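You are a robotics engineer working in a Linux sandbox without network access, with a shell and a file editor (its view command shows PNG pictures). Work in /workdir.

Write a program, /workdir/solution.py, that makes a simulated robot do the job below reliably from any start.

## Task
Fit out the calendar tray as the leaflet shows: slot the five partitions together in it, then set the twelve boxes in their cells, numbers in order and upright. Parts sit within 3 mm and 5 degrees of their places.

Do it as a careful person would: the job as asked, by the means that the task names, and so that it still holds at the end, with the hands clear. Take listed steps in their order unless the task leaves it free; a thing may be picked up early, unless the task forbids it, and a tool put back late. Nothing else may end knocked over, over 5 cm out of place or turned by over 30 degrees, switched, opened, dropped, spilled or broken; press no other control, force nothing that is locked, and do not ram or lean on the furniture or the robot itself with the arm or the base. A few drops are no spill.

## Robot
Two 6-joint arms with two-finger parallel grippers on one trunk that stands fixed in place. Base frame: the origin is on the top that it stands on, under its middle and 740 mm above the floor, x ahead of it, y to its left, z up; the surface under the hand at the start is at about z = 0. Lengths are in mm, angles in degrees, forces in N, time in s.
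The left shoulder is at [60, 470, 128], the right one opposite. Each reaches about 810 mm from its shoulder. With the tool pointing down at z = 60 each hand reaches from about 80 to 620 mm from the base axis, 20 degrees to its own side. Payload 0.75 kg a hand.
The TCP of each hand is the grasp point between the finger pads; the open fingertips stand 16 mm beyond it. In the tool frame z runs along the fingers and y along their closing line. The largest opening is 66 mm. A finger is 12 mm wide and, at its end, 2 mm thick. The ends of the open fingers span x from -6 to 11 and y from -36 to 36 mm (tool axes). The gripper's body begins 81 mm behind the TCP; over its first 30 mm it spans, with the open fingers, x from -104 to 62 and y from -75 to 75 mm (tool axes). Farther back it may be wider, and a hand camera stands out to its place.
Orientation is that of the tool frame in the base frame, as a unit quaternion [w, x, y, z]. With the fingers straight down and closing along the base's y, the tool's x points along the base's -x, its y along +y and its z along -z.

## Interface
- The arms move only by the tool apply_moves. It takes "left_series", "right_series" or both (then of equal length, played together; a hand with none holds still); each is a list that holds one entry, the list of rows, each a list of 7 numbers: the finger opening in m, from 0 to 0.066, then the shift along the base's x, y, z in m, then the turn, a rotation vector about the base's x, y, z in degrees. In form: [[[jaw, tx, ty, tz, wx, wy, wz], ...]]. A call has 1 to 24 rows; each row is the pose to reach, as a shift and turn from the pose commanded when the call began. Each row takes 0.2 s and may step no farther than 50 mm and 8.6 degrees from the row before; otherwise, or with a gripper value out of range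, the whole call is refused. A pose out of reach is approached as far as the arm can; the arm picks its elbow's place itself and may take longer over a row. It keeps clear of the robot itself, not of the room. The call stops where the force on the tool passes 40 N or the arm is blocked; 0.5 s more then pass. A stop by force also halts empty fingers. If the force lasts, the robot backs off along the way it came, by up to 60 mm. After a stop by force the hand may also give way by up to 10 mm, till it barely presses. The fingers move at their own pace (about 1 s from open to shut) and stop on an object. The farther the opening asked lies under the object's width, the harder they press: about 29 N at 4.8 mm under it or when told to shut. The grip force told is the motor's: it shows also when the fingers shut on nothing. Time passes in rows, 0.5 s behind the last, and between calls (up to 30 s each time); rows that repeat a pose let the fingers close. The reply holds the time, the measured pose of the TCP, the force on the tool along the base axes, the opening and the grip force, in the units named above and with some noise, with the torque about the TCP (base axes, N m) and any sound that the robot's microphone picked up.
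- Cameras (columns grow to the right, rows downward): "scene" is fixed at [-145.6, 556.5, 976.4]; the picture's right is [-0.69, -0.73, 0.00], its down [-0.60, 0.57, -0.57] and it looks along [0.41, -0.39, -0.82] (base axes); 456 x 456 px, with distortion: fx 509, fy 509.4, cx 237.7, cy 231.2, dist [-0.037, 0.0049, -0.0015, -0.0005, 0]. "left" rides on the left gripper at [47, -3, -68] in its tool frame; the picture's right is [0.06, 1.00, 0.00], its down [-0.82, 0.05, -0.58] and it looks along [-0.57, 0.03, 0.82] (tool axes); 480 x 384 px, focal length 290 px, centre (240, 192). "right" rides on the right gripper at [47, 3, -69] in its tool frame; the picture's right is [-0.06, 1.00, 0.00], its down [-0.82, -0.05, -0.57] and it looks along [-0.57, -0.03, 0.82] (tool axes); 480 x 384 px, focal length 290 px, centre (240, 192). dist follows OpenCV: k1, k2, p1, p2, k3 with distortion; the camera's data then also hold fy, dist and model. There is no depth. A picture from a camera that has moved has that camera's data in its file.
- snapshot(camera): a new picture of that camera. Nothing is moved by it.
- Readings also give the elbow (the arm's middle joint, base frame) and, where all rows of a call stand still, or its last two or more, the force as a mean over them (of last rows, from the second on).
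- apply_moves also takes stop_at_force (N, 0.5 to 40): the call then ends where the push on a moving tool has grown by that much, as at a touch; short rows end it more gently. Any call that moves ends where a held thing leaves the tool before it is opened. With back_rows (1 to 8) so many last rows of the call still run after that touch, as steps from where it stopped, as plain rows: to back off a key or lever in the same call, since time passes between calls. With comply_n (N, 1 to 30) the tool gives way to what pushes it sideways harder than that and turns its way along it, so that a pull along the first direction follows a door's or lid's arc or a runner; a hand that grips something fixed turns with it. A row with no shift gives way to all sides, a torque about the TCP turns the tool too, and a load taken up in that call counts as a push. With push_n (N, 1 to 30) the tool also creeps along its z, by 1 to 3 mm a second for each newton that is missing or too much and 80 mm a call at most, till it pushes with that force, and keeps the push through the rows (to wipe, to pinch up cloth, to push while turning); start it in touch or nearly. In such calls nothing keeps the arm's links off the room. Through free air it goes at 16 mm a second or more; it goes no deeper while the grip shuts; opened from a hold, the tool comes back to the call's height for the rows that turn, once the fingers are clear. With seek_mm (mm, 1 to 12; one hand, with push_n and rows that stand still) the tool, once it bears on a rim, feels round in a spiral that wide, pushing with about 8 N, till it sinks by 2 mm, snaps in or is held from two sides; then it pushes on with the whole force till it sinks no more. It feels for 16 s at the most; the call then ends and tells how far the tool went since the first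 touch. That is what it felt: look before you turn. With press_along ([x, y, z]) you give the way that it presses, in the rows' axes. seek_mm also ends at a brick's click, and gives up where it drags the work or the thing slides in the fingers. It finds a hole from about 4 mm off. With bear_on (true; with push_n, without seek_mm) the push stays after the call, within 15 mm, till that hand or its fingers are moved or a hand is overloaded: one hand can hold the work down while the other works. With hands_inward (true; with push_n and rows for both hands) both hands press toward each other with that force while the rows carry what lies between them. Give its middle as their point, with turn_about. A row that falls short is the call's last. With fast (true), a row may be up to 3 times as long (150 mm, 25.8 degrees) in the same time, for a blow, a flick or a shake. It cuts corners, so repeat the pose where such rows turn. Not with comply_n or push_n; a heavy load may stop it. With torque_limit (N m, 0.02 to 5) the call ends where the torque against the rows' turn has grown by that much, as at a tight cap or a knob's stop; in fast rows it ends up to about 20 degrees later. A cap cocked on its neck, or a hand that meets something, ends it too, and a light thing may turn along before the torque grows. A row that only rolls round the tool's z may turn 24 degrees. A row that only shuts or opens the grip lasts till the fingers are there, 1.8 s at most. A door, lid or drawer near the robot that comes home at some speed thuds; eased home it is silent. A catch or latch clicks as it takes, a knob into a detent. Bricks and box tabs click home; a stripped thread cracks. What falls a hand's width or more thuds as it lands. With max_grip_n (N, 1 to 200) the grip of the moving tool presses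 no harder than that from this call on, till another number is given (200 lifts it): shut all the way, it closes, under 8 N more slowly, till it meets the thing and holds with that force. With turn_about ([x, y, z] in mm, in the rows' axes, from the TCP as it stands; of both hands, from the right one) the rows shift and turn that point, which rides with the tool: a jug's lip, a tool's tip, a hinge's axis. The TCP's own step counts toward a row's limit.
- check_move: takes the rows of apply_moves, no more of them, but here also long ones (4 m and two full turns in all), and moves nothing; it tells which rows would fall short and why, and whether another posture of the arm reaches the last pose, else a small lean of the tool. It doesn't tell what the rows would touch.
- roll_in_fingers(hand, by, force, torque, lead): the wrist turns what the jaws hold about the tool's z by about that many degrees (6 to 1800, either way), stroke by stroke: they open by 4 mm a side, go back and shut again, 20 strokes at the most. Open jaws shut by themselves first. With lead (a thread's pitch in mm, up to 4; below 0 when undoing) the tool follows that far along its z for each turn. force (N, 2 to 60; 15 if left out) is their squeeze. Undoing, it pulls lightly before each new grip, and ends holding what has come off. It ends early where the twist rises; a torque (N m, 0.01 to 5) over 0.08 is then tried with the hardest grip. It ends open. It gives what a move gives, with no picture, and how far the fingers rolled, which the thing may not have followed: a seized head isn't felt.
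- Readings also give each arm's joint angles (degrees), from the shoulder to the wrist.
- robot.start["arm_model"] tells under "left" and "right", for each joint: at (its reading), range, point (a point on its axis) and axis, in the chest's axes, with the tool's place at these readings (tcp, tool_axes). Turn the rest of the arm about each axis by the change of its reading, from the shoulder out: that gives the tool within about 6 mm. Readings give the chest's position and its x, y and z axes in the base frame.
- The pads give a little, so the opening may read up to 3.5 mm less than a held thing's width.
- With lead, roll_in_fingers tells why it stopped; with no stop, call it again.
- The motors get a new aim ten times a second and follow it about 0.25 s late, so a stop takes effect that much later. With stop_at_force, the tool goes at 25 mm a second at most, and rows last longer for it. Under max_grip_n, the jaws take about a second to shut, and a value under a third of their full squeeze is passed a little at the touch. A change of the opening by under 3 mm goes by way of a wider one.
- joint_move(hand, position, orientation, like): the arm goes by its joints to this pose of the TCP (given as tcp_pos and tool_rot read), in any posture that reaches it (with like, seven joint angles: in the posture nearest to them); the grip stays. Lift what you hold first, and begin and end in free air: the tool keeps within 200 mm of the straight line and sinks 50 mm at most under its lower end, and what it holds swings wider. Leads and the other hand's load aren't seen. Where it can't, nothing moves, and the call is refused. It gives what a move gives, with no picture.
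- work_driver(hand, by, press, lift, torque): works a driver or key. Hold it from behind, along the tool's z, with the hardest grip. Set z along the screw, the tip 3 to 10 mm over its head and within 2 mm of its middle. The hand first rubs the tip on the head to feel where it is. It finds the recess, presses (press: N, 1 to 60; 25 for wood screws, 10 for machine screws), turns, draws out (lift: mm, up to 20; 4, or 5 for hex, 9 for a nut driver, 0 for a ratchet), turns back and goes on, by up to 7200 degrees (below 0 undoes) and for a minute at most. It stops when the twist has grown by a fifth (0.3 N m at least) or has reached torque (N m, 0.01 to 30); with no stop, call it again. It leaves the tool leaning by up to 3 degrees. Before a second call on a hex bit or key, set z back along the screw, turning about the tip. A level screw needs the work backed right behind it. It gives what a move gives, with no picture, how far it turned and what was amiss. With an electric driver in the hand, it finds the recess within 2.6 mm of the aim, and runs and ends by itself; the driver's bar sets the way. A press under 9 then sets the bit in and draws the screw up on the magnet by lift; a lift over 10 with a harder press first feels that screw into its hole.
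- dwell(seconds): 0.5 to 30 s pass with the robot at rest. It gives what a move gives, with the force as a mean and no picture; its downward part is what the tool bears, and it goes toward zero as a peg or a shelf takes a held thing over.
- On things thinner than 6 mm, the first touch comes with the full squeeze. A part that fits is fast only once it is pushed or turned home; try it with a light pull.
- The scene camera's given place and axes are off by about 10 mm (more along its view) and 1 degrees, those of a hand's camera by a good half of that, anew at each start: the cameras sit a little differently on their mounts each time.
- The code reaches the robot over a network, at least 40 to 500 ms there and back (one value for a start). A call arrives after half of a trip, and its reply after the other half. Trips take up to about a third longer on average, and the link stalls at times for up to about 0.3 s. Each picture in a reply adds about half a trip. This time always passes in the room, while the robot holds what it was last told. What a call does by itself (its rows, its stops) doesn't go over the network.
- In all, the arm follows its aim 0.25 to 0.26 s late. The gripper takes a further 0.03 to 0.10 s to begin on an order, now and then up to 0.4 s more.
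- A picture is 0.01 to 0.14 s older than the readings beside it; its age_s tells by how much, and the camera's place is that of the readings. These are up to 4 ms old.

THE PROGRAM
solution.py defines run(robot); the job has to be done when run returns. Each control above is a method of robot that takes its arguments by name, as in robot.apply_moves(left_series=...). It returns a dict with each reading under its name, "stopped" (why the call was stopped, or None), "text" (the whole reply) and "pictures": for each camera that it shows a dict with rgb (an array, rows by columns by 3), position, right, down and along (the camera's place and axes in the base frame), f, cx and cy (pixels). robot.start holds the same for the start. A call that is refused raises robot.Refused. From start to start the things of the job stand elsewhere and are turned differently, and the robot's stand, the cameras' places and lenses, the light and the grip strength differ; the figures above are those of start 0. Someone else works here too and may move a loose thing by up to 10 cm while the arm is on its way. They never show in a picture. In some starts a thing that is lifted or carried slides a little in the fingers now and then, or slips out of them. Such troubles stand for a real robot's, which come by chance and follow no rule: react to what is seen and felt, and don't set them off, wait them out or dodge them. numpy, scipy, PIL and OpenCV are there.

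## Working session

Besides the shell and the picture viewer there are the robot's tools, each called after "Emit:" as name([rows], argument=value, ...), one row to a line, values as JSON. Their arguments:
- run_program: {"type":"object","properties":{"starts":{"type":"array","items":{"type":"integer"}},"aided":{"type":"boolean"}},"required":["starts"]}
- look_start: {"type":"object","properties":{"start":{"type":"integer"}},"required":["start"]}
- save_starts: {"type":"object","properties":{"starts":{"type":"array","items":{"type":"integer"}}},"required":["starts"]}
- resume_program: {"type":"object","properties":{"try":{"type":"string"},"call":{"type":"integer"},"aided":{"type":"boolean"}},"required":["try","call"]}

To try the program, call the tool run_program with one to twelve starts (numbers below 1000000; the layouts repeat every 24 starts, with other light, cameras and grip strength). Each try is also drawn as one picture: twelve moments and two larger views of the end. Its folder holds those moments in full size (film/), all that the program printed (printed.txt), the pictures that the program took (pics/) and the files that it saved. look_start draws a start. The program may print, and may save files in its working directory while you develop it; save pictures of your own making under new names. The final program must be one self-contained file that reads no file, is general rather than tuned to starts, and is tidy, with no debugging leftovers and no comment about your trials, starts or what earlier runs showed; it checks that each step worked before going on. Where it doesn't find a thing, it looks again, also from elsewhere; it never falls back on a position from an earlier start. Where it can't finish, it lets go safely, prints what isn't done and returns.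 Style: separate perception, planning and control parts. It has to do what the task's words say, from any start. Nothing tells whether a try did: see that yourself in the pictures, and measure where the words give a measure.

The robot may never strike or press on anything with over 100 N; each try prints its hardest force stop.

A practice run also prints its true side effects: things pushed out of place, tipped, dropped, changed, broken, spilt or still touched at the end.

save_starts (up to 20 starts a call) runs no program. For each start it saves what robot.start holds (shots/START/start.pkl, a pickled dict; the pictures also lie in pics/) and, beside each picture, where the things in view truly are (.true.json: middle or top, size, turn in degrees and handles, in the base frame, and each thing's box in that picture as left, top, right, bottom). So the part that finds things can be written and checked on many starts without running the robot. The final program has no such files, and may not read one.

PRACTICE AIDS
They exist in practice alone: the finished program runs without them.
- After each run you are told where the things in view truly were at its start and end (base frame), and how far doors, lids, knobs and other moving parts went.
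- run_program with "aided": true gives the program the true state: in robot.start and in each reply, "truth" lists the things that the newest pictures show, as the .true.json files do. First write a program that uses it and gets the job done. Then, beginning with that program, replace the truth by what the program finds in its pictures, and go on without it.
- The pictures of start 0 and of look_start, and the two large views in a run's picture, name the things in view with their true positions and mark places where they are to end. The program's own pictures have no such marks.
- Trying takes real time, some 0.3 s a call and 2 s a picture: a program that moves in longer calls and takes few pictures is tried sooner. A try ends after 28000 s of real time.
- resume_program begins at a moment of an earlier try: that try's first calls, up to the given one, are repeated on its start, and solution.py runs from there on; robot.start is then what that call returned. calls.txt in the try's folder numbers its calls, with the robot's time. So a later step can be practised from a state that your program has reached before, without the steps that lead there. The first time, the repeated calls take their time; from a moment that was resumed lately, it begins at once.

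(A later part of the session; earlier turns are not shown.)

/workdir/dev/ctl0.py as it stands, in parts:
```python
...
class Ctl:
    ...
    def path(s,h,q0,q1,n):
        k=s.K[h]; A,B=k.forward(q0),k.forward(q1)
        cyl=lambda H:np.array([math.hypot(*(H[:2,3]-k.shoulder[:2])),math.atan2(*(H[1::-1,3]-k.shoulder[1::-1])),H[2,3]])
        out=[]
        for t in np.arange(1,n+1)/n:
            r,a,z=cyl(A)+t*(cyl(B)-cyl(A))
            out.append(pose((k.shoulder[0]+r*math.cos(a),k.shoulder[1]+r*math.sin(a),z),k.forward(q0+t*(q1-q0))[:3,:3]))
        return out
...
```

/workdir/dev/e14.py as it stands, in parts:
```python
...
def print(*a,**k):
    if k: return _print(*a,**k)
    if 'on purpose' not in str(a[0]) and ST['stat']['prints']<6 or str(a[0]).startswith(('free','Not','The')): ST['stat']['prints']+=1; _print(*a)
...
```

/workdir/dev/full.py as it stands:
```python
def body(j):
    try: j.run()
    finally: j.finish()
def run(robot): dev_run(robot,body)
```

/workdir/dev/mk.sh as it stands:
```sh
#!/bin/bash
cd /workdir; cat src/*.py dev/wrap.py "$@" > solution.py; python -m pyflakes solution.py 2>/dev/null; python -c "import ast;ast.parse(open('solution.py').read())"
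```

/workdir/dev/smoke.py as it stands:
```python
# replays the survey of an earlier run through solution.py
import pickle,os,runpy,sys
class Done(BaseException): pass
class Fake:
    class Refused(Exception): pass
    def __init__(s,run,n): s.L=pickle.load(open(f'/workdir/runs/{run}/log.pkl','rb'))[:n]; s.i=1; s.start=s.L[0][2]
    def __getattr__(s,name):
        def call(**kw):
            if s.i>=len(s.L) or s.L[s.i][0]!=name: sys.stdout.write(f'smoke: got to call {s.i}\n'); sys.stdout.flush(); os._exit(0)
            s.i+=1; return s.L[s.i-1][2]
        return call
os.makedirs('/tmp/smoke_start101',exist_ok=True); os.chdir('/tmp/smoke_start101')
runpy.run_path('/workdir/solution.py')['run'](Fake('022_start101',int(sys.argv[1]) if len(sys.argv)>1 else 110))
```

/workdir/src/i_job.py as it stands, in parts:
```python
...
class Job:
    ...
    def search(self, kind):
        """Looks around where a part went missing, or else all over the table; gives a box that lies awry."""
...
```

Emit:
run_program(starts=[300,301,302,303,304,305,306,307,308,309,310,311], aided=false)

```text
start 300: the program ran to its end; ended at 1202 s after 623 calls; force stops 0; side effects: none; picture: runs/032_start300/film.png
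truly, at the start (base frame, mm): long partition middle [479.0, 295.0, 21.0], turned -91.0 degrees; long partition middle [515.0, 294.0, 21.0], turned -91.0 degrees; short partition middle [398.0, -335.0, 21.0], turned -66.0 degrees; short partition middle [431.0, -320.0, 21.0], turned -66.0 degrees; short partition middle [464.0, -306.0, 21.0], turned -66.0 degrees; number one box middle [460.0, -485.0, 26.0], turned 45.0 degrees; number two box middle [343.0, 416.0, 26.0], turned 89.0 degrees; number three box middle [201.0, -334.0, 26.0], turned 26.0 degrees; number four box middle [315.0, -511.0, 26.0], turned -37.0 degrees; number five box middle [475.0, -30.0, 26.0], turned 6.0 degrees; number six box middle [83.0, -165.0, 26.0], turned -76.0 degrees; number seven box middle [110.0, 136.0, 26.0], turned -46.0 degrees; number eight box middle [191.0, 204.0, 26.0], turned -113.0 degrees; number nine box middle [127.0, -30.0, 26.0], turned 41.0 degrees; number ten box middle [336.0, 186.0, 26.0], turned -59.0 degrees; number eleven box middle [308.0, -301.0, 26.0], turned 10.0 degrees
truly, at the end (base frame, mm): long partition middle [301.0, -31.0, 26.0], turned 90.0 degrees; long partition middle [348.0, -31.0, 26.0], turned 90.0 degrees; short partition middle [324.0, -90.0, 26.0], turned -180.0 degrees; short partition middle [324.0, -31.0, 26.0], turned 180.0 degrees; short partition middle [324.0, 28.0, 26.0], turned -180.0 degrees; number one box middle [374.0, 53.0, 36.0], turned -90.0 degrees; number two box middle [375.0, -1.0, 36.0], turned -90.0 degrees; number three box middle [375.0, -61.0, 36.0], turned -90.0 degrees; number four box middle [374.0, -114.0, 36.0], turned -90.0 degrees; number five box middle [324.0, 53.0, 36.0], turned -90.0 degrees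; number six box middle [324.0, -2.0, 36.0], turned -90.0 degrees; number seven box middle [324.0, -60.0, 36.0], turned -90.0 degrees; number eight box middle [324.0, -114.0, 36.0], turned -91.0 degrees; number nine box middle [273.0, 54.0, 36.0], turned -90.0 degrees; number ten box middle [275.0, -2.0, 36.0], turned -90.0 degrees; number eleven box middle [275.0, -61.0, 36.0], turned -90.0 degrees
The tray is fitted out.

start 301: the program ran to its end; ended at 1386 s after 633 calls; force stops 0; side effects: none; picture: runs/032_start301/film.png
truly, at the start (base frame, mm): long partition middle [427.0, 233.0, 21.0], turned -85.0 degrees; long partition middle [463.0, 236.0, 21.0], turned -85.0 degrees; short partition middle [437.0, -326.0, 21.0], turned -106.0 degrees; short partition middle [472.0, -336.0, 21.0], turned -106.0 degrees; short partition middle [506.0, -346.0, 21.0], turned -106.0 degrees; number one box middle [305.0, -503.0, 26.0], turned -122.0 degrees; number two box middle [260.0, 346.0, 26.0], turned -174.0 degrees; number three box middle [475.0, -88.0, 26.0], turned -127.0 degrees; number four box middle [178.0, -142.0, 26.0], turned -45.0 degrees; number five box middle [77.0, 106.0, 26.0], turned 66.0 degrees; number six box middle [252.0, -286.0, 26.0], turned -163.0 degrees; number seven box middle [279.0, 208.0, 26.0], turned 161.0 degrees; number eight box middle [465.0, 30.0, 26.0], turned 37.0 degrees; number nine box middle [333.0, -337.0, 26.0], turned 58.0 degrees; number ten box middle [165.0, 342.0, 26.0], turned -156.0 degrees; number eleven box middle [119.0, -279.0, 26.0], turned 16.0 degrees
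truly, at the end (base frame, mm): long partition middle [301.0, -30.0, 26.0], turned 90.0 degrees; long partition middle [347.0, -30.0, 26.0], turned 90.0 degrees; short partition middle [324.0, 29.0, 26.0], turned 180.0 degrees; short partition middle [324.0, -30.0, 26.0], turned -180.0 degrees; short partition middle [324.0, -89.0, 26.0], turned 180.0 degrees; number one box middle [373.0, 54.0, 36.0], turned -90.0 degrees; number two box middle [375.0, 0.0, 36.0], turned -90.0 degrees; number three box middle [375.0, -59.0, 36.0], turned -90.0 degrees; number four box middle [375.0, -113.0, 36.0], turned -90.0 degrees; number five box middle [323.0, 53.0, 36.0], turned -90.0 degrees; number six box middle [324.0, 0.0, 36.0], turned -90.0 degrees; number seven box middle [324.0, -59.0, 36.0], turned -90.0 degrees; number eight box middle [324.0, -113.0, 36.0], turned -90.0 degrees; number nine box middle [275.0, 53.0, 36.0], turned -90.0 degrees; number ten box middle [275.0, -1.0, 36.0], turned -90.0 degrees; number eleven box middle [274.0, -59.0, 36.0], turned -90.0 degrees
box 7: it isn't where it was
The tray is fitted out.

start 302: the program ran to its end; ended at 1248 s after 583 calls; force stops 0; side effects: none; picture: runs/032_start302/film.png
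truly, at the start (base frame, mm): long partition middle [405.0, 285.0, 21.0], turned -89.0 degrees; long partition middle [441.0, 286.0, 21.0], turned -89.0 degrees; short partition middle [424.0, -279.0, 21.0], turned -86.0 degrees; short partition middle [460.0, -276.0, 21.0], turned -86.0 degrees; short partition middle [496.0, -274.0, 21.0], turned -86.0 degrees; number one box middle [275.0, -496.0, 26.0], turned 71.0 degrees; number two box middle [172.0, 30.0, 26.0], turned 64.0 degrees; number three box middle [257.0, -240.0, 26.0], turned -109.0 degrees; number four box middle [506.0, -475.0, 26.0], turned 90.0 degrees; number five box middle [46.0, 153.0, 26.0], turned 127.0 degrees; number six box middle [178.0, -267.0, 26.0], turned -79.0 degrees; number seven box middle [266.0, 206.0, 26.0], turned -109.0 degrees; number eight box middle [468.0, 6.0, 26.0], turned -116.0 degrees; number nine box middle [265.0, -354.0, 26.0], turned 80.0 degrees; number ten box middle [73.0, 284.0, 26.0], turned -159.0 degrees; number eleven box middle [352.0, -369.0, 26.0], turned 5.0 degrees
truly, at the end (base frame, mm): long partition middle [301.0, -30.0, 26.0], turned 90.0 degrees; long partition middle [348.0, -30.0, 26.0], turned 90.0 degrees; short partition middle [324.0, 29.0, 26.0], turned -180.0 degrees; short partition middle [324.0, -30.0, 26.0], turned -180.0 degrees; short partition middle [324.0, -89.0, 26.0], turned -180.0 degrees; number one box middle [375.0, 53.0, 36.0], turned -90.0 degrees; number two box middle [375.0, 0.0, 36.0], turned -90.0 degrees; number three box middle [374.0, -59.0, 36.0], turned -90.0 degrees; number four box middle [373.0, -114.0, 36.0], turned -90.0 degrees; number five box middle [324.0, 53.0, 36.0], turned -90.0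 degrees; number six box middle [322.0, 0.0, 36.0], turned -90.0 degrees; number seven box middle [323.0, -60.0, 36.0], turned -90.0 degrees; number eight box middle [325.0, -113.0, 36.0], turned -90.0 degrees; number nine box middle [274.0, 54.0, 36.0], turned -90.0 degrees; number ten box middle [274.0, 0.0, 36.0], turned -90.0 degrees; number eleven box middle [274.0, -60.0, 36.0], turned -90.0 degrees
The tray is fitted out.

start 303: the program ran to its end; ended at 1293 s after 668 calls; force stops 0; side effects: none; picture: runs/032_start303/film.png
truly, at the start (base frame, mm): long partition middle [413.0, 360.0, 21.0], turned -101.0 degrees; long partition middle [449.0, 354.0, 21.0], turned -101.0 degrees; short partition middle [407.0, -222.0, 21.0], turned -76.0 degrees; short partition middle [442.0, -213.0, 21.0], turned -76.0 degrees; short partition middle [477.0, -205.0, 21.0], turned -76.0 degrees; number one box middle [93.0, -222.0, 26.0], turned 122.0 degrees; number two box middle [482.0, 128.0, 26.0], turned -84.0 degrees; number three box middle [270.0, -374.0, 26.0], turned 39.0 degrees; number four box middle [473.0, 41.0, 26.0], turned -47.0 degrees; number five box middle [131.0, 295.0, 26.0], turned 69.0 degrees; number six box middle [307.0, -192.0, 26.0], turned 22.0 degrees; number seven box middle [282.0, 363.0, 26.0], turned 48.0 degrees; number eight box middle [161.0, 87.0, 26.0], turned 20.0 degrees; number nine box middle [142.0, -2.0, 26.0], turned -157.0 degrees; number ten box middle [290.0, 460.0, 26.0], turned 124.0 degrees; number eleven box middle [364.0, -361.0, 26.0], turned -179.0 degrees
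truly, at the end (base frame, mm): long partition middle [347.0, 71.0, 26.0], turned 90.0 degrees; long partition middle [300.0, 71.0, 26.0], turned 90.0 degrees; short partition middle [324.0, 130.0, 26.0], turned 180.0 degrees; short partition middle [324.0, 71.0, 26.0], turned -180.0 degrees; short partition middle [324.0, 12.0, 26.0], turned 180.0 degrees; number one box middle [375.0, 154.0, 36.0], turned -90.0 degrees; number two box middle [373.0, 101.0, 36.0], turned -90.0 degrees; number three box middle [375.0, 42.0, 36.0], turned -90.0 degrees; number four box middle [375.0, -13.0, 36.0], turned -90.0 degrees; number five box middle [323.0, 155.0, 36.0], turned -90.0 degrees; number six box middle [325.0, 101.0, 36.0], turned -90.0 degrees; number seven box middle [323.0, 42.0, 36.0], turned -90.0 degrees; number eight box middle [323.0, -12.0, 36.0], turned -90.0 degrees; number nine box middle [274.0, 155.0, 36.0], turned -90.0 degrees; number ten box middle [274.0, 101.0, 36.0], turned -90.0 degrees; number eleven box middle [274.0, 42.0, 36.0], turned -90.0 degrees
The tray is fitted out.

start 304: the program ran to its end; ended at 1240 s after 632 calls; force stops 0; side effects: none; picture: runs/032_start304/film.png
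truly, at the start (base frame, mm): long partition middle [439.0, 309.0, 21.0], turned -90.0 degrees; long partition middle [475.0, 309.0, 21.0], turned -90.0 degrees; short partition middle [415.0, -276.0, 21.0], turned -85.0 degrees; short partition middle [451.0, -273.0, 21.0], turned -85.0 degrees; short partition middle [487.0, -270.0, 21.0], turned -85.0 degrees; number one box middle [61.0, -126.0, 26.0], turned -30.0 degrees; number two box middle [226.0, 450.0, 26.0], turned -18.0 degrees; number three box middle [415.0, -441.0, 26.0], turned 69.0 degrees; number four box middle [156.0, 49.0, 26.0], turned -164.0 degrees; number five box middle [340.0, 251.0, 26.0], turned -60.0 degrees; number six box middle [259.0, -437.0, 26.0], turned -169.0 degrees; number seven box middle [344.0, 364.0, 26.0], turned -89.0 degrees; number eight box middle [169.0, 243.0, 26.0], turned 100.0 degrees; number nine box middle [156.0, -90.0, 26.0], turned -145.0 degrees; number ten box middle [82.0, 258.0, 26.0], turned 29.0 degrees; number eleven box middle [307.0, -304.0, 26.0], turned -178.0 degrees
truly, at the end (base frame, mm): long partition middle [301.0, 19.0, 26.0], turned 90.0 degrees; long partition middle [348.0, 19.0, 26.0], turned 90.0 degrees; short partition middle [324.0, 78.0, 26.0], turned 180.0 degrees; short partition middle [325.0, 20.0, 26.0], turned -180.0 degrees; short partition middle [324.0, -40.0, 26.0], turned 180.0 degrees; number one box middle [375.0, 102.0, 36.0], turned -91.0 degrees; number two box middle [375.0, 48.0, 36.0], turned -90.0 degrees; number three box middle [375.0, -11.0, 36.0], turned -90.0 degrees; number four box middle [374.0, -64.0, 36.0], turned -90.0 degrees; number five box middle [325.0, 102.0, 36.0], turned -90.0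 degrees; number six box middle [325.0, 48.0, 36.0], turned -90.0 degrees; number seven box middle [324.0, -11.0, 36.0], turned -90.0 degrees; number eight box middle [324.0, -65.0, 36.0], turned -90.0 degrees; number nine box middle [275.0, 102.0, 36.0], turned -90.0 degrees; number ten box middle [274.0, 48.0, 36.0], turned -90.0 degrees; number eleven box middle [275.0, -11.0, 36.0], turned -90.0 degrees
The tray is fitted out.

start 305: the program ran to its end; ended at 1648 s after 704 calls; force stops 0; side effects: none; picture: runs/032_start305/film.png
truly, at the start (base frame, mm): long partition middle [419.0, 395.0, 21.0], turned -108.0 degrees; long partition middle [454.0, 384.0, 21.0], turned -108.0 degrees; short partition middle [379.0, -192.0, 21.0], turned -89.0 degrees; short partition middle [415.0, -192.0, 21.0], turned -89.0 degrees; short partition middle [451.0, -191.0, 21.0], turned -89.0 degrees; number one box middle [474.0, 14.0, 26.0], turned 9.0 degrees; number two box middle [247.0, 260.0, 26.0], turned 7.0 degrees; number three box middle [166.0, -320.0, 26.0], turned -121.0 degrees; number four box middle [563.0, -193.0, 26.0], turned 77.0 degrees; number five box middle [187.0, 85.0, 26.0], turned 32.0 degrees; number six box middle [338.0, -329.0, 26.0], turned -95.0 degrees; number seven box middle [326.0, 541.0, 26.0], turned 179.0 degrees; number eight box middle [147.0, 201.0, 26.0], turned -37.0 degrees; number nine box middle [149.0, 12.0, 26.0], turned 1.0 degrees; number ten box middle [185.0, 332.0, 26.0], turned -179.0 degrees; number eleven box middle [106.0, -186.0, 26.0], turned 141.0 degrees
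truly, at the end (base frame, mm): long partition middle [348.0, 69.0, 26.0], turned 90.0 degrees; long partition middle [301.0, 69.0, 26.0], turned 90.0 degrees; short partition middle [324.0, 128.0, 26.0], turned -180.0 degrees; short partition middle [324.0, 69.0, 26.0], turned 180.0 degrees; short partition middle [324.0, 10.0, 26.0], turned 180.0 degrees; number one box middle [374.0, 152.0, 36.0], turned -90.0 degrees; number two box middle [375.0, 98.0, 36.0], turned -90.0 degrees; number three box middle [375.0, 40.0, 36.0], turned -90.0 degrees; number four box middle [374.0, -15.0, 36.0], turned -91.0 degrees; number five box middle [324.0, 152.0, 36.0], turned -90.0 degrees; number six box middle [324.0, 98.0, 36.0], turned -90.0 degrees; number seven box middle [324.0, 40.0, 36.0], turned -90.0 degrees; number eight box middle [325.0, -15.0, 36.0], turned -90.0 degrees; number nine box middle [275.0, 152.0, 36.0], turned -90.0 degrees; number ten box middle [274.0, 98.0, 36.0], turned -90.0 degrees; number eleven box middle [275.0, 39.0, 36.0], turned -90.0 degrees
The tray is fitted out.

start 306: the program ran to its end; ended at 1261 s after 602 calls; force stops 0; side effects: none; picture: runs/032_start306/film.png
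truly, at the start (base frame, mm): long partition middle [354.0, 172.0, 21.0], turned -69.0 degrees; long partition middle [387.0, 185.0, 21.0], turned -69.0 degrees; short partition middle [326.0, -366.0, 21.0], turned -91.0 degrees; short partition middle [362.0, -367.0, 21.0], turned -91.0 degrees; short partition middle [398.0, -367.0, 21.0], turned -91.0 degrees; number one box middle [135.0, -171.0, 26.0], turned 162.0 degrees; number two box middle [96.0, -37.0, 26.0], turned -98.0 degrees; number three box middle [418.0, -107.0, 26.0], turned 61.0 degrees; number four box middle [251.0, -320.0, 26.0], turned 113.0 degrees; number five box middle [256.0, 370.0, 26.0], turned 160.0 degrees; number six box middle [58.0, -206.0, 26.0], turned 79.0 degrees; number seven box middle [123.0, 270.0, 26.0], turned 127.0 degrees; number eight box middle [89.0, 95.0, 26.0], turned 53.0 degrees; number nine box middle [136.0, -334.0, 26.0], turned -170.0 degrees; number ten box middle [235.0, 249.0, 26.0], turned -161.0 degrees; number eleven box middle [213.0, -502.0, 26.0], turned 33.0 degrees
truly, at the end (base frame, mm): long partition middle [251.0, -81.0, 26.0], turned 90.0 degrees; long partition middle [298.0, -81.0, 26.0], turned 90.0 degrees; short partition middle [274.0, -139.0, 26.0], turned -180.0 degrees; short partition middle [274.0, -80.0, 26.0], turned -180.0 degrees; short partition middle [274.0, -22.0, 26.0], turned -180.0 degrees; number one box middle [325.0, 3.0, 36.0], turned -90.0 degrees; number two box middle [325.0, -51.0, 36.0], turned -90.0 degrees; number three box middle [325.0, -110.0, 36.0], turned -90.0 degrees; number four box middle [325.0, -164.0, 36.0], turned -90.0 degrees; number five box middle [274.0, 3.0, 36.0], turned -90.0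 degrees; number six box middle [274.0, -51.0, 36.0], turned -90.0 degrees; number seven box middle [273.0, -110.0, 36.0], turned -90.0 degrees; number eight box middle [275.0, -164.0, 36.0], turned -90.0 degrees; number nine box middle [224.0, 3.0, 36.0], turned -90.0 degrees; number ten box middle [224.0, -51.0, 36.0], turned -90.0 degrees; number eleven box middle [225.0, -110.0, 36.0], turned -90.0 degrees
box 11: something is in the way
The tray is fitted out.

start 307: the program ran to its end; ended at 1265 s after 576 calls; force stops 0; side effects: none; picture: runs/032_start307/film.png
truly, at the start (base frame, mm): long partition middle [381.0, 235.0, 21.0], turned -89.0 degrees; long partition middle [417.0, 236.0, 21.0], turned -89.0 degrees; short partition middle [388.0, -326.0, 21.0], turned -92.0 degrees; short partition middle [424.0, -327.0, 21.0], turned -92.0 degrees; short partition middle [460.0, -328.0, 21.0], turned -92.0 degrees; number one box middle [312.0, -225.0, 26.0], turned -165.0 degrees; number two box middle [60.0, 246.0, 26.0], turned 150.0 degrees; number three box middle [260.0, -324.0, 26.0], turned 74.0 degrees; number four box middle [148.0, -332.0, 26.0], turned 16.0 degrees; number five box middle [88.0, -24.0, 26.0], turned -119.0 degrees; number six box middle [213.0, -410.0, 26.0], turned -96.0 degrees; number seven box middle [128.0, 136.0, 26.0], turned 21.0 degrees; number eight box middle [215.0, 337.0, 26.0], turned 110.0 degrees; number nine box middle [130.0, -213.0, 26.0], turned 3.0 degrees; number ten box middle [189.0, 244.0, 26.0], turned -133.0 degrees; number eleven box middle [348.0, -516.0, 26.0], turned 16.0 degrees
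truly, at the end (base frame, mm): long partition middle [251.0, -29.0, 26.0], turned 90.0 degrees; long partition middle [298.0, -29.0, 26.0], turned 90.0 degrees; short partition middle [274.0, -88.0, 26.0], turned -180.0 degrees; short partition middle [274.0, 30.0, 26.0], turned 180.0 degrees; short partition middle [274.0, -29.0, 26.0], turned 180.0 degrees; number one box middle [325.0, 54.0, 36.0], turned -90.0 degrees; number two box middle [325.0, 1.0, 36.0], turned -90.0 degrees; number three box middle [324.0, -59.0, 36.0], turned -90.0 degrees; number four box middle [324.0, -112.0, 36.0], turned -90.0 degrees; number five box middle [275.0, 54.0, 36.0], turned -90.0 degrees; number six box middle [275.0, 1.0, 36.0], turned -90.0 degrees; number seven box middle [274.0, -59.0, 36.0], turned -90.0 degrees; number eight box middle [274.0, -113.0, 36.0], turned -90.0 degrees; number nine box middle [224.0, 54.0, 36.0], turned -91.0 degrees; number ten box middle [224.0, 1.0, 36.0], turned -90.0 degrees; number eleven box middle [226.0, -58.0, 36.0], turned -90.0 degrees
The tray is fitted out.

start 308: the program ran to its end; ended at 2129 s after 913 calls; force stops 0; side effects: none; picture: runs/032_start308/film.png
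truly, at the start (base frame, mm): long partition middle [386.0, 307.0, 21.0], turned -94.0 degrees; long partition middle [422.0, 305.0, 21.0], turned -94.0 degrees; short partition middle [379.0, -250.0, 21.0], turned -90.0 degrees; short partition middle [415.0, -250.0, 21.0], turned -90.0 degrees; short partition middle [451.0, -250.0, 21.0], turned -90.0 degrees; number one box middle [161.0, -322.0, 26.0], turned -45.0 degrees; number two box middle [475.0, 472.0, 26.0], turned -135.0 degrees; number three box middle [426.0, -119.0, 26.0], turned -69.0 degrees; number four box middle [116.0, -72.0, 26.0], turned -69.0 degrees; number five box middle [112.0, 48.0, 26.0], turned 155.0 degrees; number six box middle [68.0, -168.0, 26.0], turned -33.0 degrees; number seven box middle [405.0, 112.0, 26.0], turned 102.0 degrees; number eight box middle [55.0, 131.0, 26.0], turned 131.0 degrees; number nine box middle [252.0, -177.0, 26.0], turned -159.0 degrees; number ten box middle [216.0, 259.0, 26.0], turned -93.0 degrees; number eleven box middle [353.0, -391.0, 26.0], turned 161.0 degrees
truly, at the end (base frame, mm): long partition middle [298.0, 19.0, 26.0], turned 90.0 degrees; long partition middle [251.0, 19.0, 26.0], turned 90.0 degrees; short partition middle [274.0, 79.0, 26.0], turned -180.0 degrees; short partition middle [274.0, 20.0, 26.0], turned 180.0 degrees; short partition middle [274.0, -40.0, 26.0], turned -180.0 degrees; number one box middle [323.0, 103.0, 36.0], turned -90.0 degrees; number two box middle [324.0, 49.0, 36.0], turned -90.0 degrees; number three box middle [324.0, -10.0, 36.0], turned -90.0 degrees; number four box middle [325.0, -64.0, 36.0], turned -90.0 degrees; number five box middle [274.0, 103.0, 36.0], turned -90.0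 degrees; number six box middle [274.0, 48.0, 36.0], turned -90.0 degrees; number seven box middle [274.0, -10.0, 36.0], turned -90.0 degrees; number eight box middle [275.0, -64.0, 36.0], turned -90.0 degrees; number nine box middle [225.0, 102.0, 36.0], turned -90.0 degrees; number ten box middle [224.0, 50.0, 36.0], turned -90.0 degrees; number eleven box middle [224.0, -10.0, 36.0], turned -90.0 degrees
box 7: it isn't in the fingers
The tray is fitted out.

start 309: the program ran to its end; ended at 1674 s after 704 calls; force stops 0; side effects: none; picture: runs/032_start309/film.png
truly, at the start (base frame, mm): long partition middle [458.0, 409.0, 21.0], turned -98.0 degrees; long partition middle [494.0, 403.0, 21.0], turned -98.0 degrees; short partition middle [411.0, -202.0, 21.0], turned -95.0 degrees; short partition middle [447.0, -205.0, 21.0], turned -95.0 degrees; short partition middle [483.0, -208.0, 21.0], turned -95.0 degrees; number one box middle [178.0, 9.0, 26.0], turned -156.0 degrees; number two box middle [110.0, 189.0, 26.0], turned 110.0 degrees; number three box middle [166.0, -185.0, 26.0], turned 180.0 degrees; number four box middle [474.0, -24.0, 26.0], turned 120.0 degrees; number five box middle [282.0, 388.0, 26.0], turned 153.0 degrees; number six box middle [145.0, -273.0, 26.0], turned 110.0 degrees; number seven box middle [351.0, 599.0, 26.0], turned -174.0 degrees; number eight box middle [479.0, 138.0, 26.0], turned 84.0 degrees; number nine box middle [405.0, -450.0, 26.0], turned -170.0 degrees; number ten box middle [255.0, 293.0, 26.0], turned -145.0 degrees; number eleven box middle [292.0, -177.0, 26.0], turned 147.0 degrees
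truly, at the end (base frame, mm): long partition middle [301.0, 70.0, 26.0], turned 90.0 degrees; long partition middle [348.0, 70.0, 26.0], turned 90.0 degrees; short partition middle [324.0, 129.0, 26.0], turned 180.0 degrees; short partition middle [324.0, 70.0, 26.0], turned 180.0 degrees; short partition middle [324.0, 11.0, 26.0], turned -180.0 degrees; number one box middle [374.0, 154.0, 36.0], turned -90.0 degrees; number two box middle [374.0, 100.0, 36.0], turned -90.0 degrees; number three box middle [374.0, 41.0, 36.0], turned -90.0 degrees; number four box middle [375.0, -13.0, 36.0], turned -90.0 degrees; number five box middle [325.0, 153.0, 36.0], turned -90.0 degrees; number six box middle [325.0, 100.0, 36.0], turned -91.0 degrees; number seven box middle [324.0, 41.0, 36.0], turned -90.0 degrees; number eight box middle [325.0, -13.0, 36.0], turned -90.0 degrees; number nine box middle [274.0, 153.0, 36.0], turned -90.0 degrees; number ten box middle [275.0, 100.0, 36.0], turned -90.0 degrees; number eleven box middle [274.0, 40.0, 36.0], turned -90.0 degrees
box 11: something is in the fingers' way
The tray is fitted out.

start 310: the program ran to its end; ended at 1487 s after 649 calls; force stops 0; side effects: none; picture: runs/032_start310/film.png
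truly, at the start (base frame, mm): long partition middle [477.0, 288.0, 21.0], turned -90.0 degrees; long partition middle [513.0, 288.0, 21.0], turned -90.0 degrees; short partition middle [404.0, -275.0, 21.0], turned -92.0 degrees; short partition middle [440.0, -276.0, 21.0], turned -92.0 degrees; short partition middle [476.0, -277.0, 21.0], turned -92.0 degrees; number one box middle [332.0, -448.0, 26.0], turned 178.0 degrees; number two box middle [122.0, -6.0, 26.0], turned 125.0 degrees; number three box middle [185.0, -301.0, 26.0], turned -49.0 degrees; number four box middle [478.0, -3.0, 26.0], turned -47.0 degrees; number five box middle [347.0, 199.0, 26.0], turned -45.0 degrees; number six box middle [416.0, -465.0, 26.0], turned 134.0 degrees; number seven box middle [203.0, 323.0, 26.0], turned 70.0 degrees; number eight box middle [187.0, 168.0, 26.0], turned -13.0 degrees; number nine box middle [287.0, -231.0, 26.0], turned -129.0 degrees; number ten box middle [367.0, 302.0, 26.0], turned -19.0 degrees; number eleven box middle [250.0, -429.0, 26.0], turned 177.0 degrees
truly, at the end (base frame, mm): long partition middle [302.0, -31.0, 26.0], turned 90.0 degrees; long partition middle [349.0, -31.0, 26.0], turned 90.0 degrees; short partition middle [325.0, 28.0, 26.0], turned 180.0 degrees; short partition middle [325.0, -31.0, 26.0], turned 180.0 degrees; short partition middle [325.0, -90.0, 26.0], turned -180.0 degrees; number one box middle [375.0, 54.0, 36.0], turned -90.0 degrees; number two box middle [376.0, -1.0, 36.0], turned -90.0 degrees; number three box middle [376.0, -60.0, 36.0], turned -90.0 degrees; number four box middle [376.0, -114.0, 36.0], turned -90.0 degrees; number five box middle [326.0, 52.0, 36.0], turned -90.0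 degrees; number six box middle [325.0, -2.0, 36.0], turned -90.0 degrees; number seven box middle [326.0, -61.0, 36.0], turned -90.0 degrees; number eight box middle [325.0, -114.0, 36.0], turned -90.0 degrees; number nine box middle [275.0, 52.0, 36.0], turned -90.0 degrees; number ten box middle [276.0, -2.0, 36.0], turned -90.0 degrees; number eleven box middle [276.0, -60.0, 36.0], turned -90.0 degrees
box 9: it isn't where it was
The tray is fitted out.

start 311: the program ran to its end; ended at 1410 s after 691 calls; force stops 0; side effects: none; picture: runs/032_start311/film.png
truly, at the start (base frame, mm): long partition middle [425.0, 244.0, 21.0], turned -106.0 degrees; long partition middle [460.0, 234.0, 21.0], turned -106.0 degrees; short partition middle [423.0, -309.0, 21.0], turned -86.0 degrees; short partition middle [459.0, -306.0, 21.0], turned -86.0 degrees; short partition middle [495.0, -304.0, 21.0], turned -86.0 degrees; number one box middle [176.0, -188.0, 26.0], turned 143.0 degrees; number two box middle [279.0, 245.0, 26.0], turned 127.0 degrees; number three box middle [336.0, -244.0, 26.0], turned -92.0 degrees; number four box middle [475.0, 45.0, 26.0], turned -56.0 degrees; number five box middle [174.0, 213.0, 26.0], turned -54.0 degrees; number six box middle [209.0, -301.0, 26.0], turned -163.0 degrees; number seven box middle [159.0, 56.0, 26.0], turned 81.0 degrees; number eight box middle [267.0, 389.0, 26.0], turned -126.0 degrees; number nine box middle [343.0, -406.0, 26.0], turned -57.0 degrees; number ten box middle [104.0, 328.0, 26.0], turned -36.0 degrees; number eleven box middle [195.0, -404.0, 26.0], turned -159.0 degrees
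truly, at the end (base frame, mm): long partition middle [301.0, -30.0, 26.0], turned 90.0 degrees; long partition middle [348.0, -30.0, 26.0], turned 90.0 degrees; short partition middle [324.0, 28.0, 26.0], turned 180.0 degrees; short partition middle [324.0, -31.0, 26.0], turned 180.0 degrees; short partition middle [324.0, -89.0, 26.0], turned 180.0 degrees; number one box middle [374.0, 53.0, 36.0], turned -90.0 degrees; number two box middle [374.0, -2.0, 36.0], turned -90.0 degrees; number three box middle [375.0, -60.0, 36.0], turned -90.0 degrees; number four box middle [375.0, -114.0, 36.0], turned -90.0 degrees; number five box middle [324.0, 53.0, 36.0], turned -90.0 degrees; number six box middle [324.0, -1.0, 36.0], turned -90.0 degrees; number seven box middle [324.0, -60.0, 36.0], turned -90.0 degrees; number eight box middle [325.0, -113.0, 36.0], turned -90.0 degrees; number nine box middle [275.0, 53.0, 36.0], turned -90.0 degrees; number ten box middle [274.0, -2.0, 36.0], turned -90.0 degrees; number eleven box middle [274.0, -60.0, 36.0], turned -90.0 degrees
The tray is fitted out.
```

```bash
cd /workdir; ls runs/032_start300 runs/032_start300/film; ls runs/032_start300/pics | tail -5; python -c "
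import cv2; print(cv2.imread('runs/032_start300/film.png').shape)"; cat runs/032_start300/printed.txt | tail -3; tail -3 runs/032_start300/calls.txt | cut -c1-200
```

```text
runs/032_start300:
calls.txt
film
film.png
pics
printed.txt
solution.py

runs/032_start300/film:
00_0s.png
01_41s.png
02_85s.png
03_139s.png
04_204s.png
05_287s.png
06_402s.png
07_558s.png
08_729s.png
09_898s.png
10_1054s.png
11_1202s.png
672_right.png
677_left.json
677_left.png
680_right.json
680_right.png
(1000, 1280, 3)
The tray is fitted out.
621 1193.1 s apply_moves
622 1193.1 s snapshot
623 1201.5 s apply_moves
```

View /workdir/runs/032_start308/film.png

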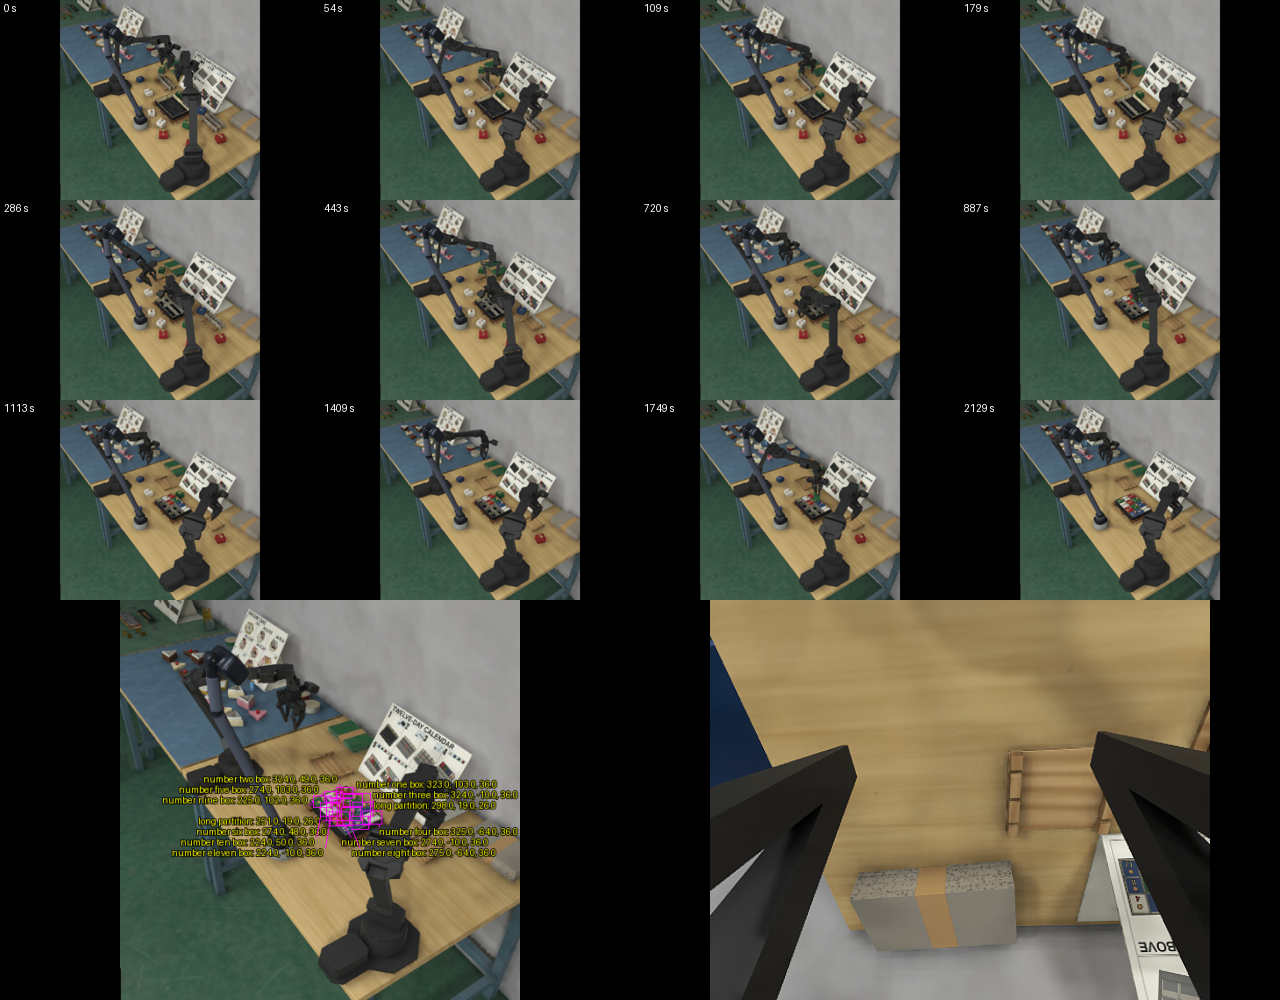

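```bash
cd /workdir && cat > dev/ends.py <<'EOF'
import sys,glob,cv2,numpy as np,os,re
ims=[]
for d in sorted(glob.glob(f'/workdir/runs/{sys.argv[1]}_start*')):
    fs=sorted((f for f in glob.glob(d+'/pics/*.png') if re.search(r'\d+_(left|right)\.png',f)),key=lambda f:int(os.path.basename(f).split('_')[0]))
    im=cv2.imread(fs[int(sys.argv[2]) if len(sys.argv)>2 else -2])[::-1,::-1].copy()
    cv2.putText(im,d[-3:],(5,22),0,.8,(0,255,255),2); ims.append(im)
while len(ims)%4: ims.append(0*ims[0])
cv2.imwrite('/workdir/view/ends.png',np.vstack([np.hstack(ims[i:i+4]) for i in range(0,len(ims),4)]))
EOF
python dev/ends.py 032
```

```text
(no output)
```

View /workdir/view/ends.png

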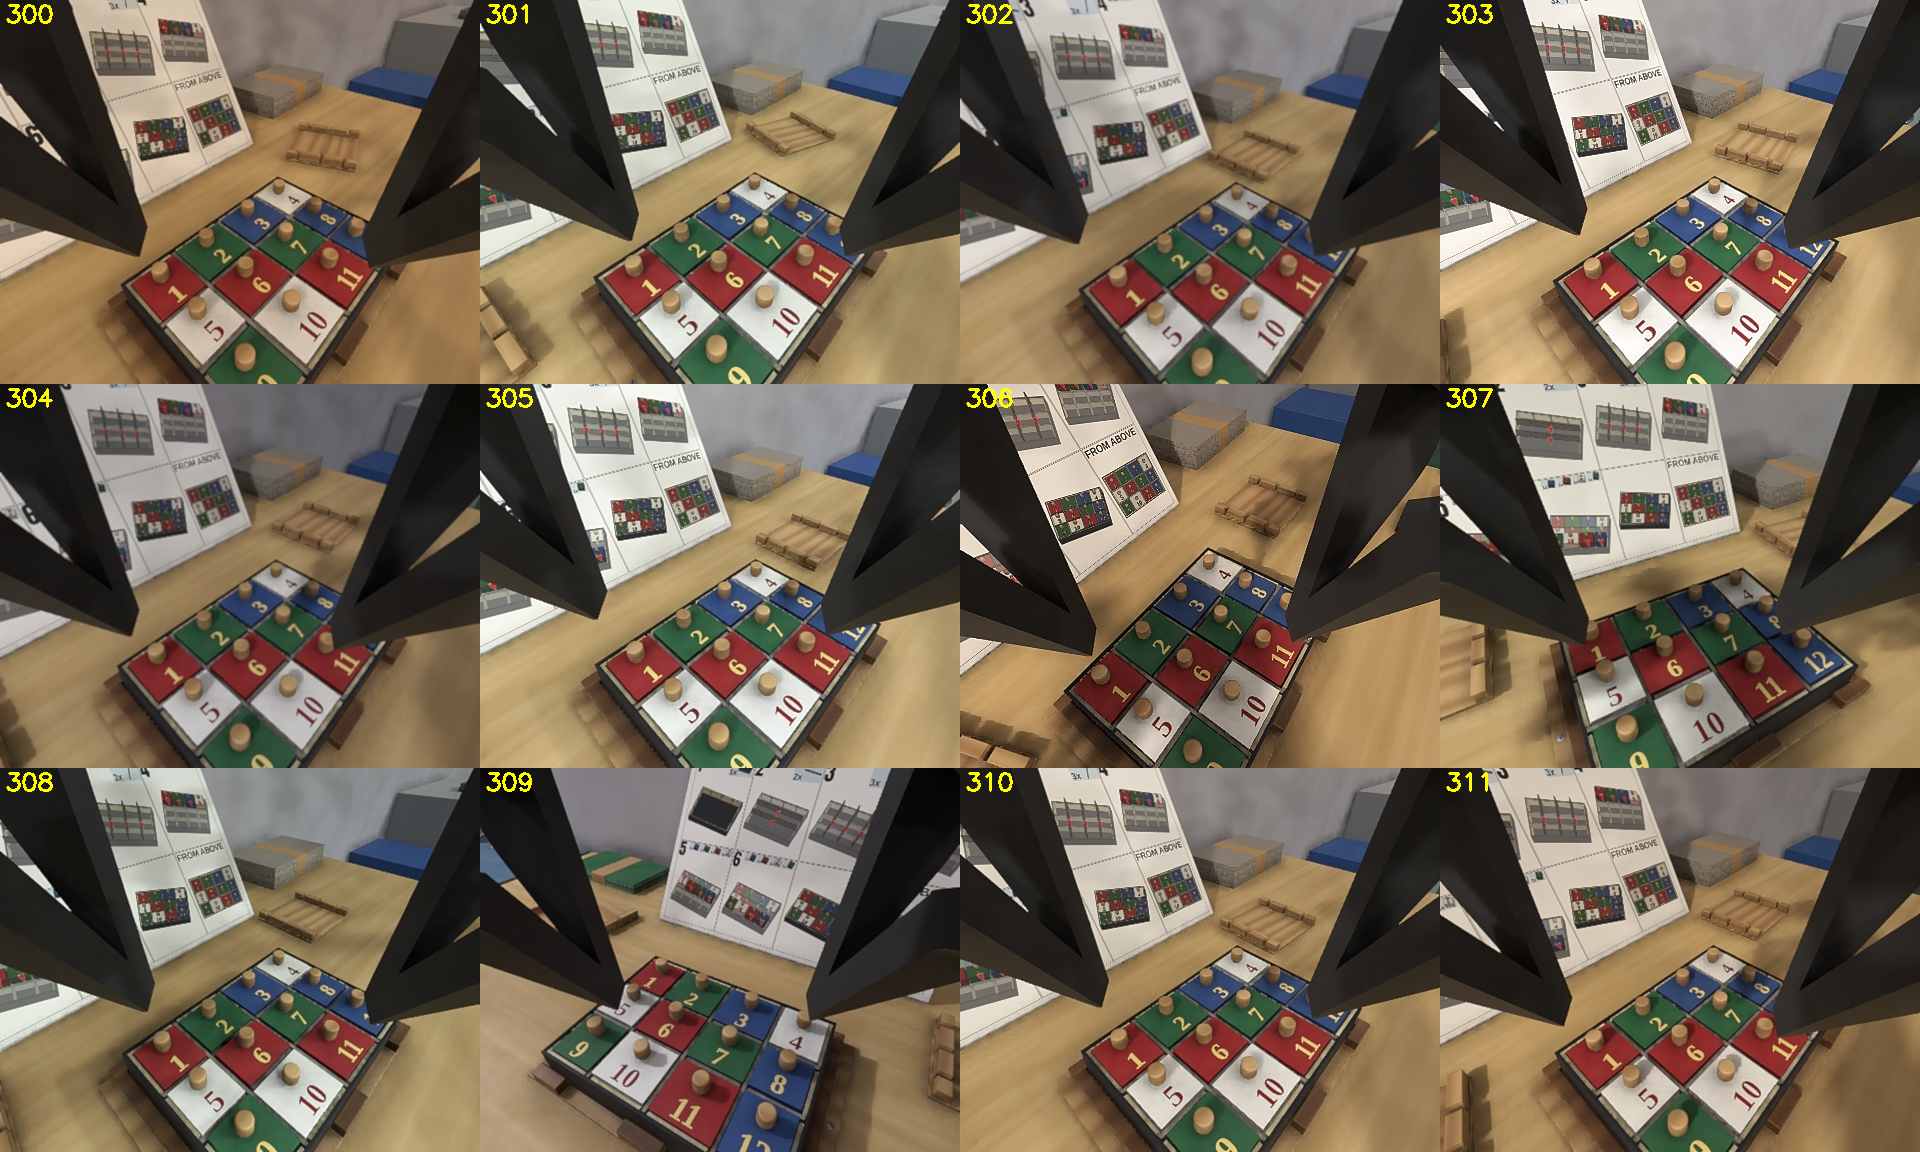

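```bash
cd /workdir && python dev/ends.py 032 -1
```

```text
(no output)
```

View /workdir/view/ends.png

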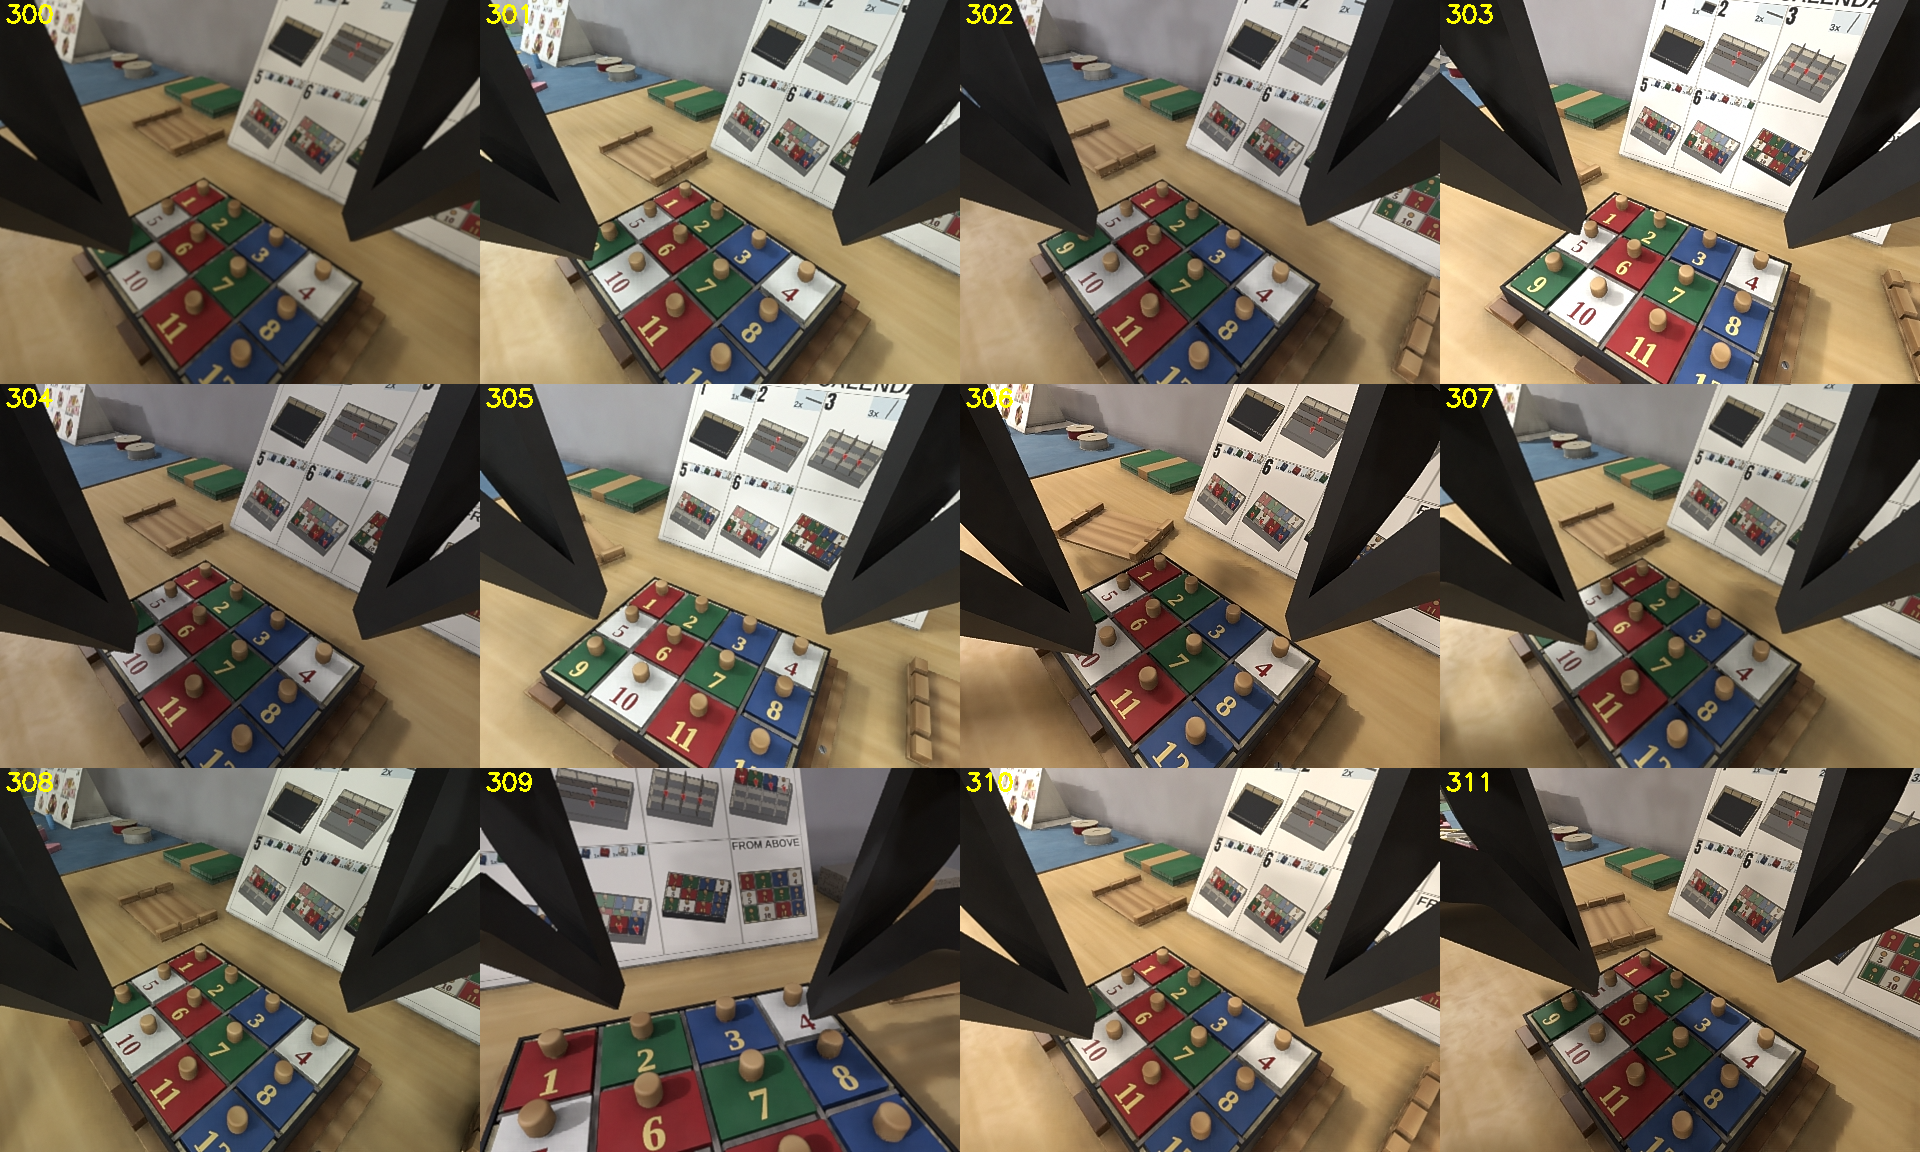

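```bash
cd /workdir && dev/mk.sh dev/hooks.py dev/full.py && python dev/smoke.py; sed -n 80,140p dev/hooks.py
```

```text
smoke: got to call 110
    t=ST['r'].truth; NUM='one two three four five six seven eight nine ten eleven twelve'.split()
    if not kind.is_box: return ''
    for x in (t if isinstance(t,list) else []):
        if x['name'].endswith('box') and NUM[BOXES.index(kind)] in x['name'].split(): return (np.round(x['centre']).astype(int).tolist(),x.get('yaw'),x.get('tilt'))
    return 'unseen'
@hook(World,'add_fallen')
def _(old,s,views,kind,near):
    t0=time.process_time(); dump((N(),s,views,kind,near),f'fallen{N()}.pkl')
    p=old(s,views,kind,near); q=p or ST.get('best')
    say(f'  [{N()}] FALLEN',kind.name,'near',near,len(views),'views ->',p is not None,q.middle,'tilt',round(tilt_of(q.pose)),'agree',round(q.agreement,2),'merit',round(q.merit),'true',true_of(kind),'cpu',round(time.process_time()-t0,1))
    show(f'{N()}fallen',views,None,[q]); return p
_idf=identify_fallen
def identify_fallen(*a):
    ST['best']=p=_idf(*a); return p
@hook(Job,'search')
def _(old,s,kind):
    say(f'  [{N()}] SEARCH',kind.name,s.world.last_seen.get(kind)); ST['stat']['search']+=1; return old(s,kind)
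@hook(World,'evidences')
def _(old,s,views,kind):
    e=old(s,views,kind); dump((N(),s,views,kind),f'evid{N()}.pkl'); return e
@hook(Planner,'righting')
def _(old,s,part):
    t0=time.process_time(); m=old(s,part); say(f'  [{N()}] RIGHTING',m is not None,'cpu',round(time.process_time()-t0,1)); return m
```

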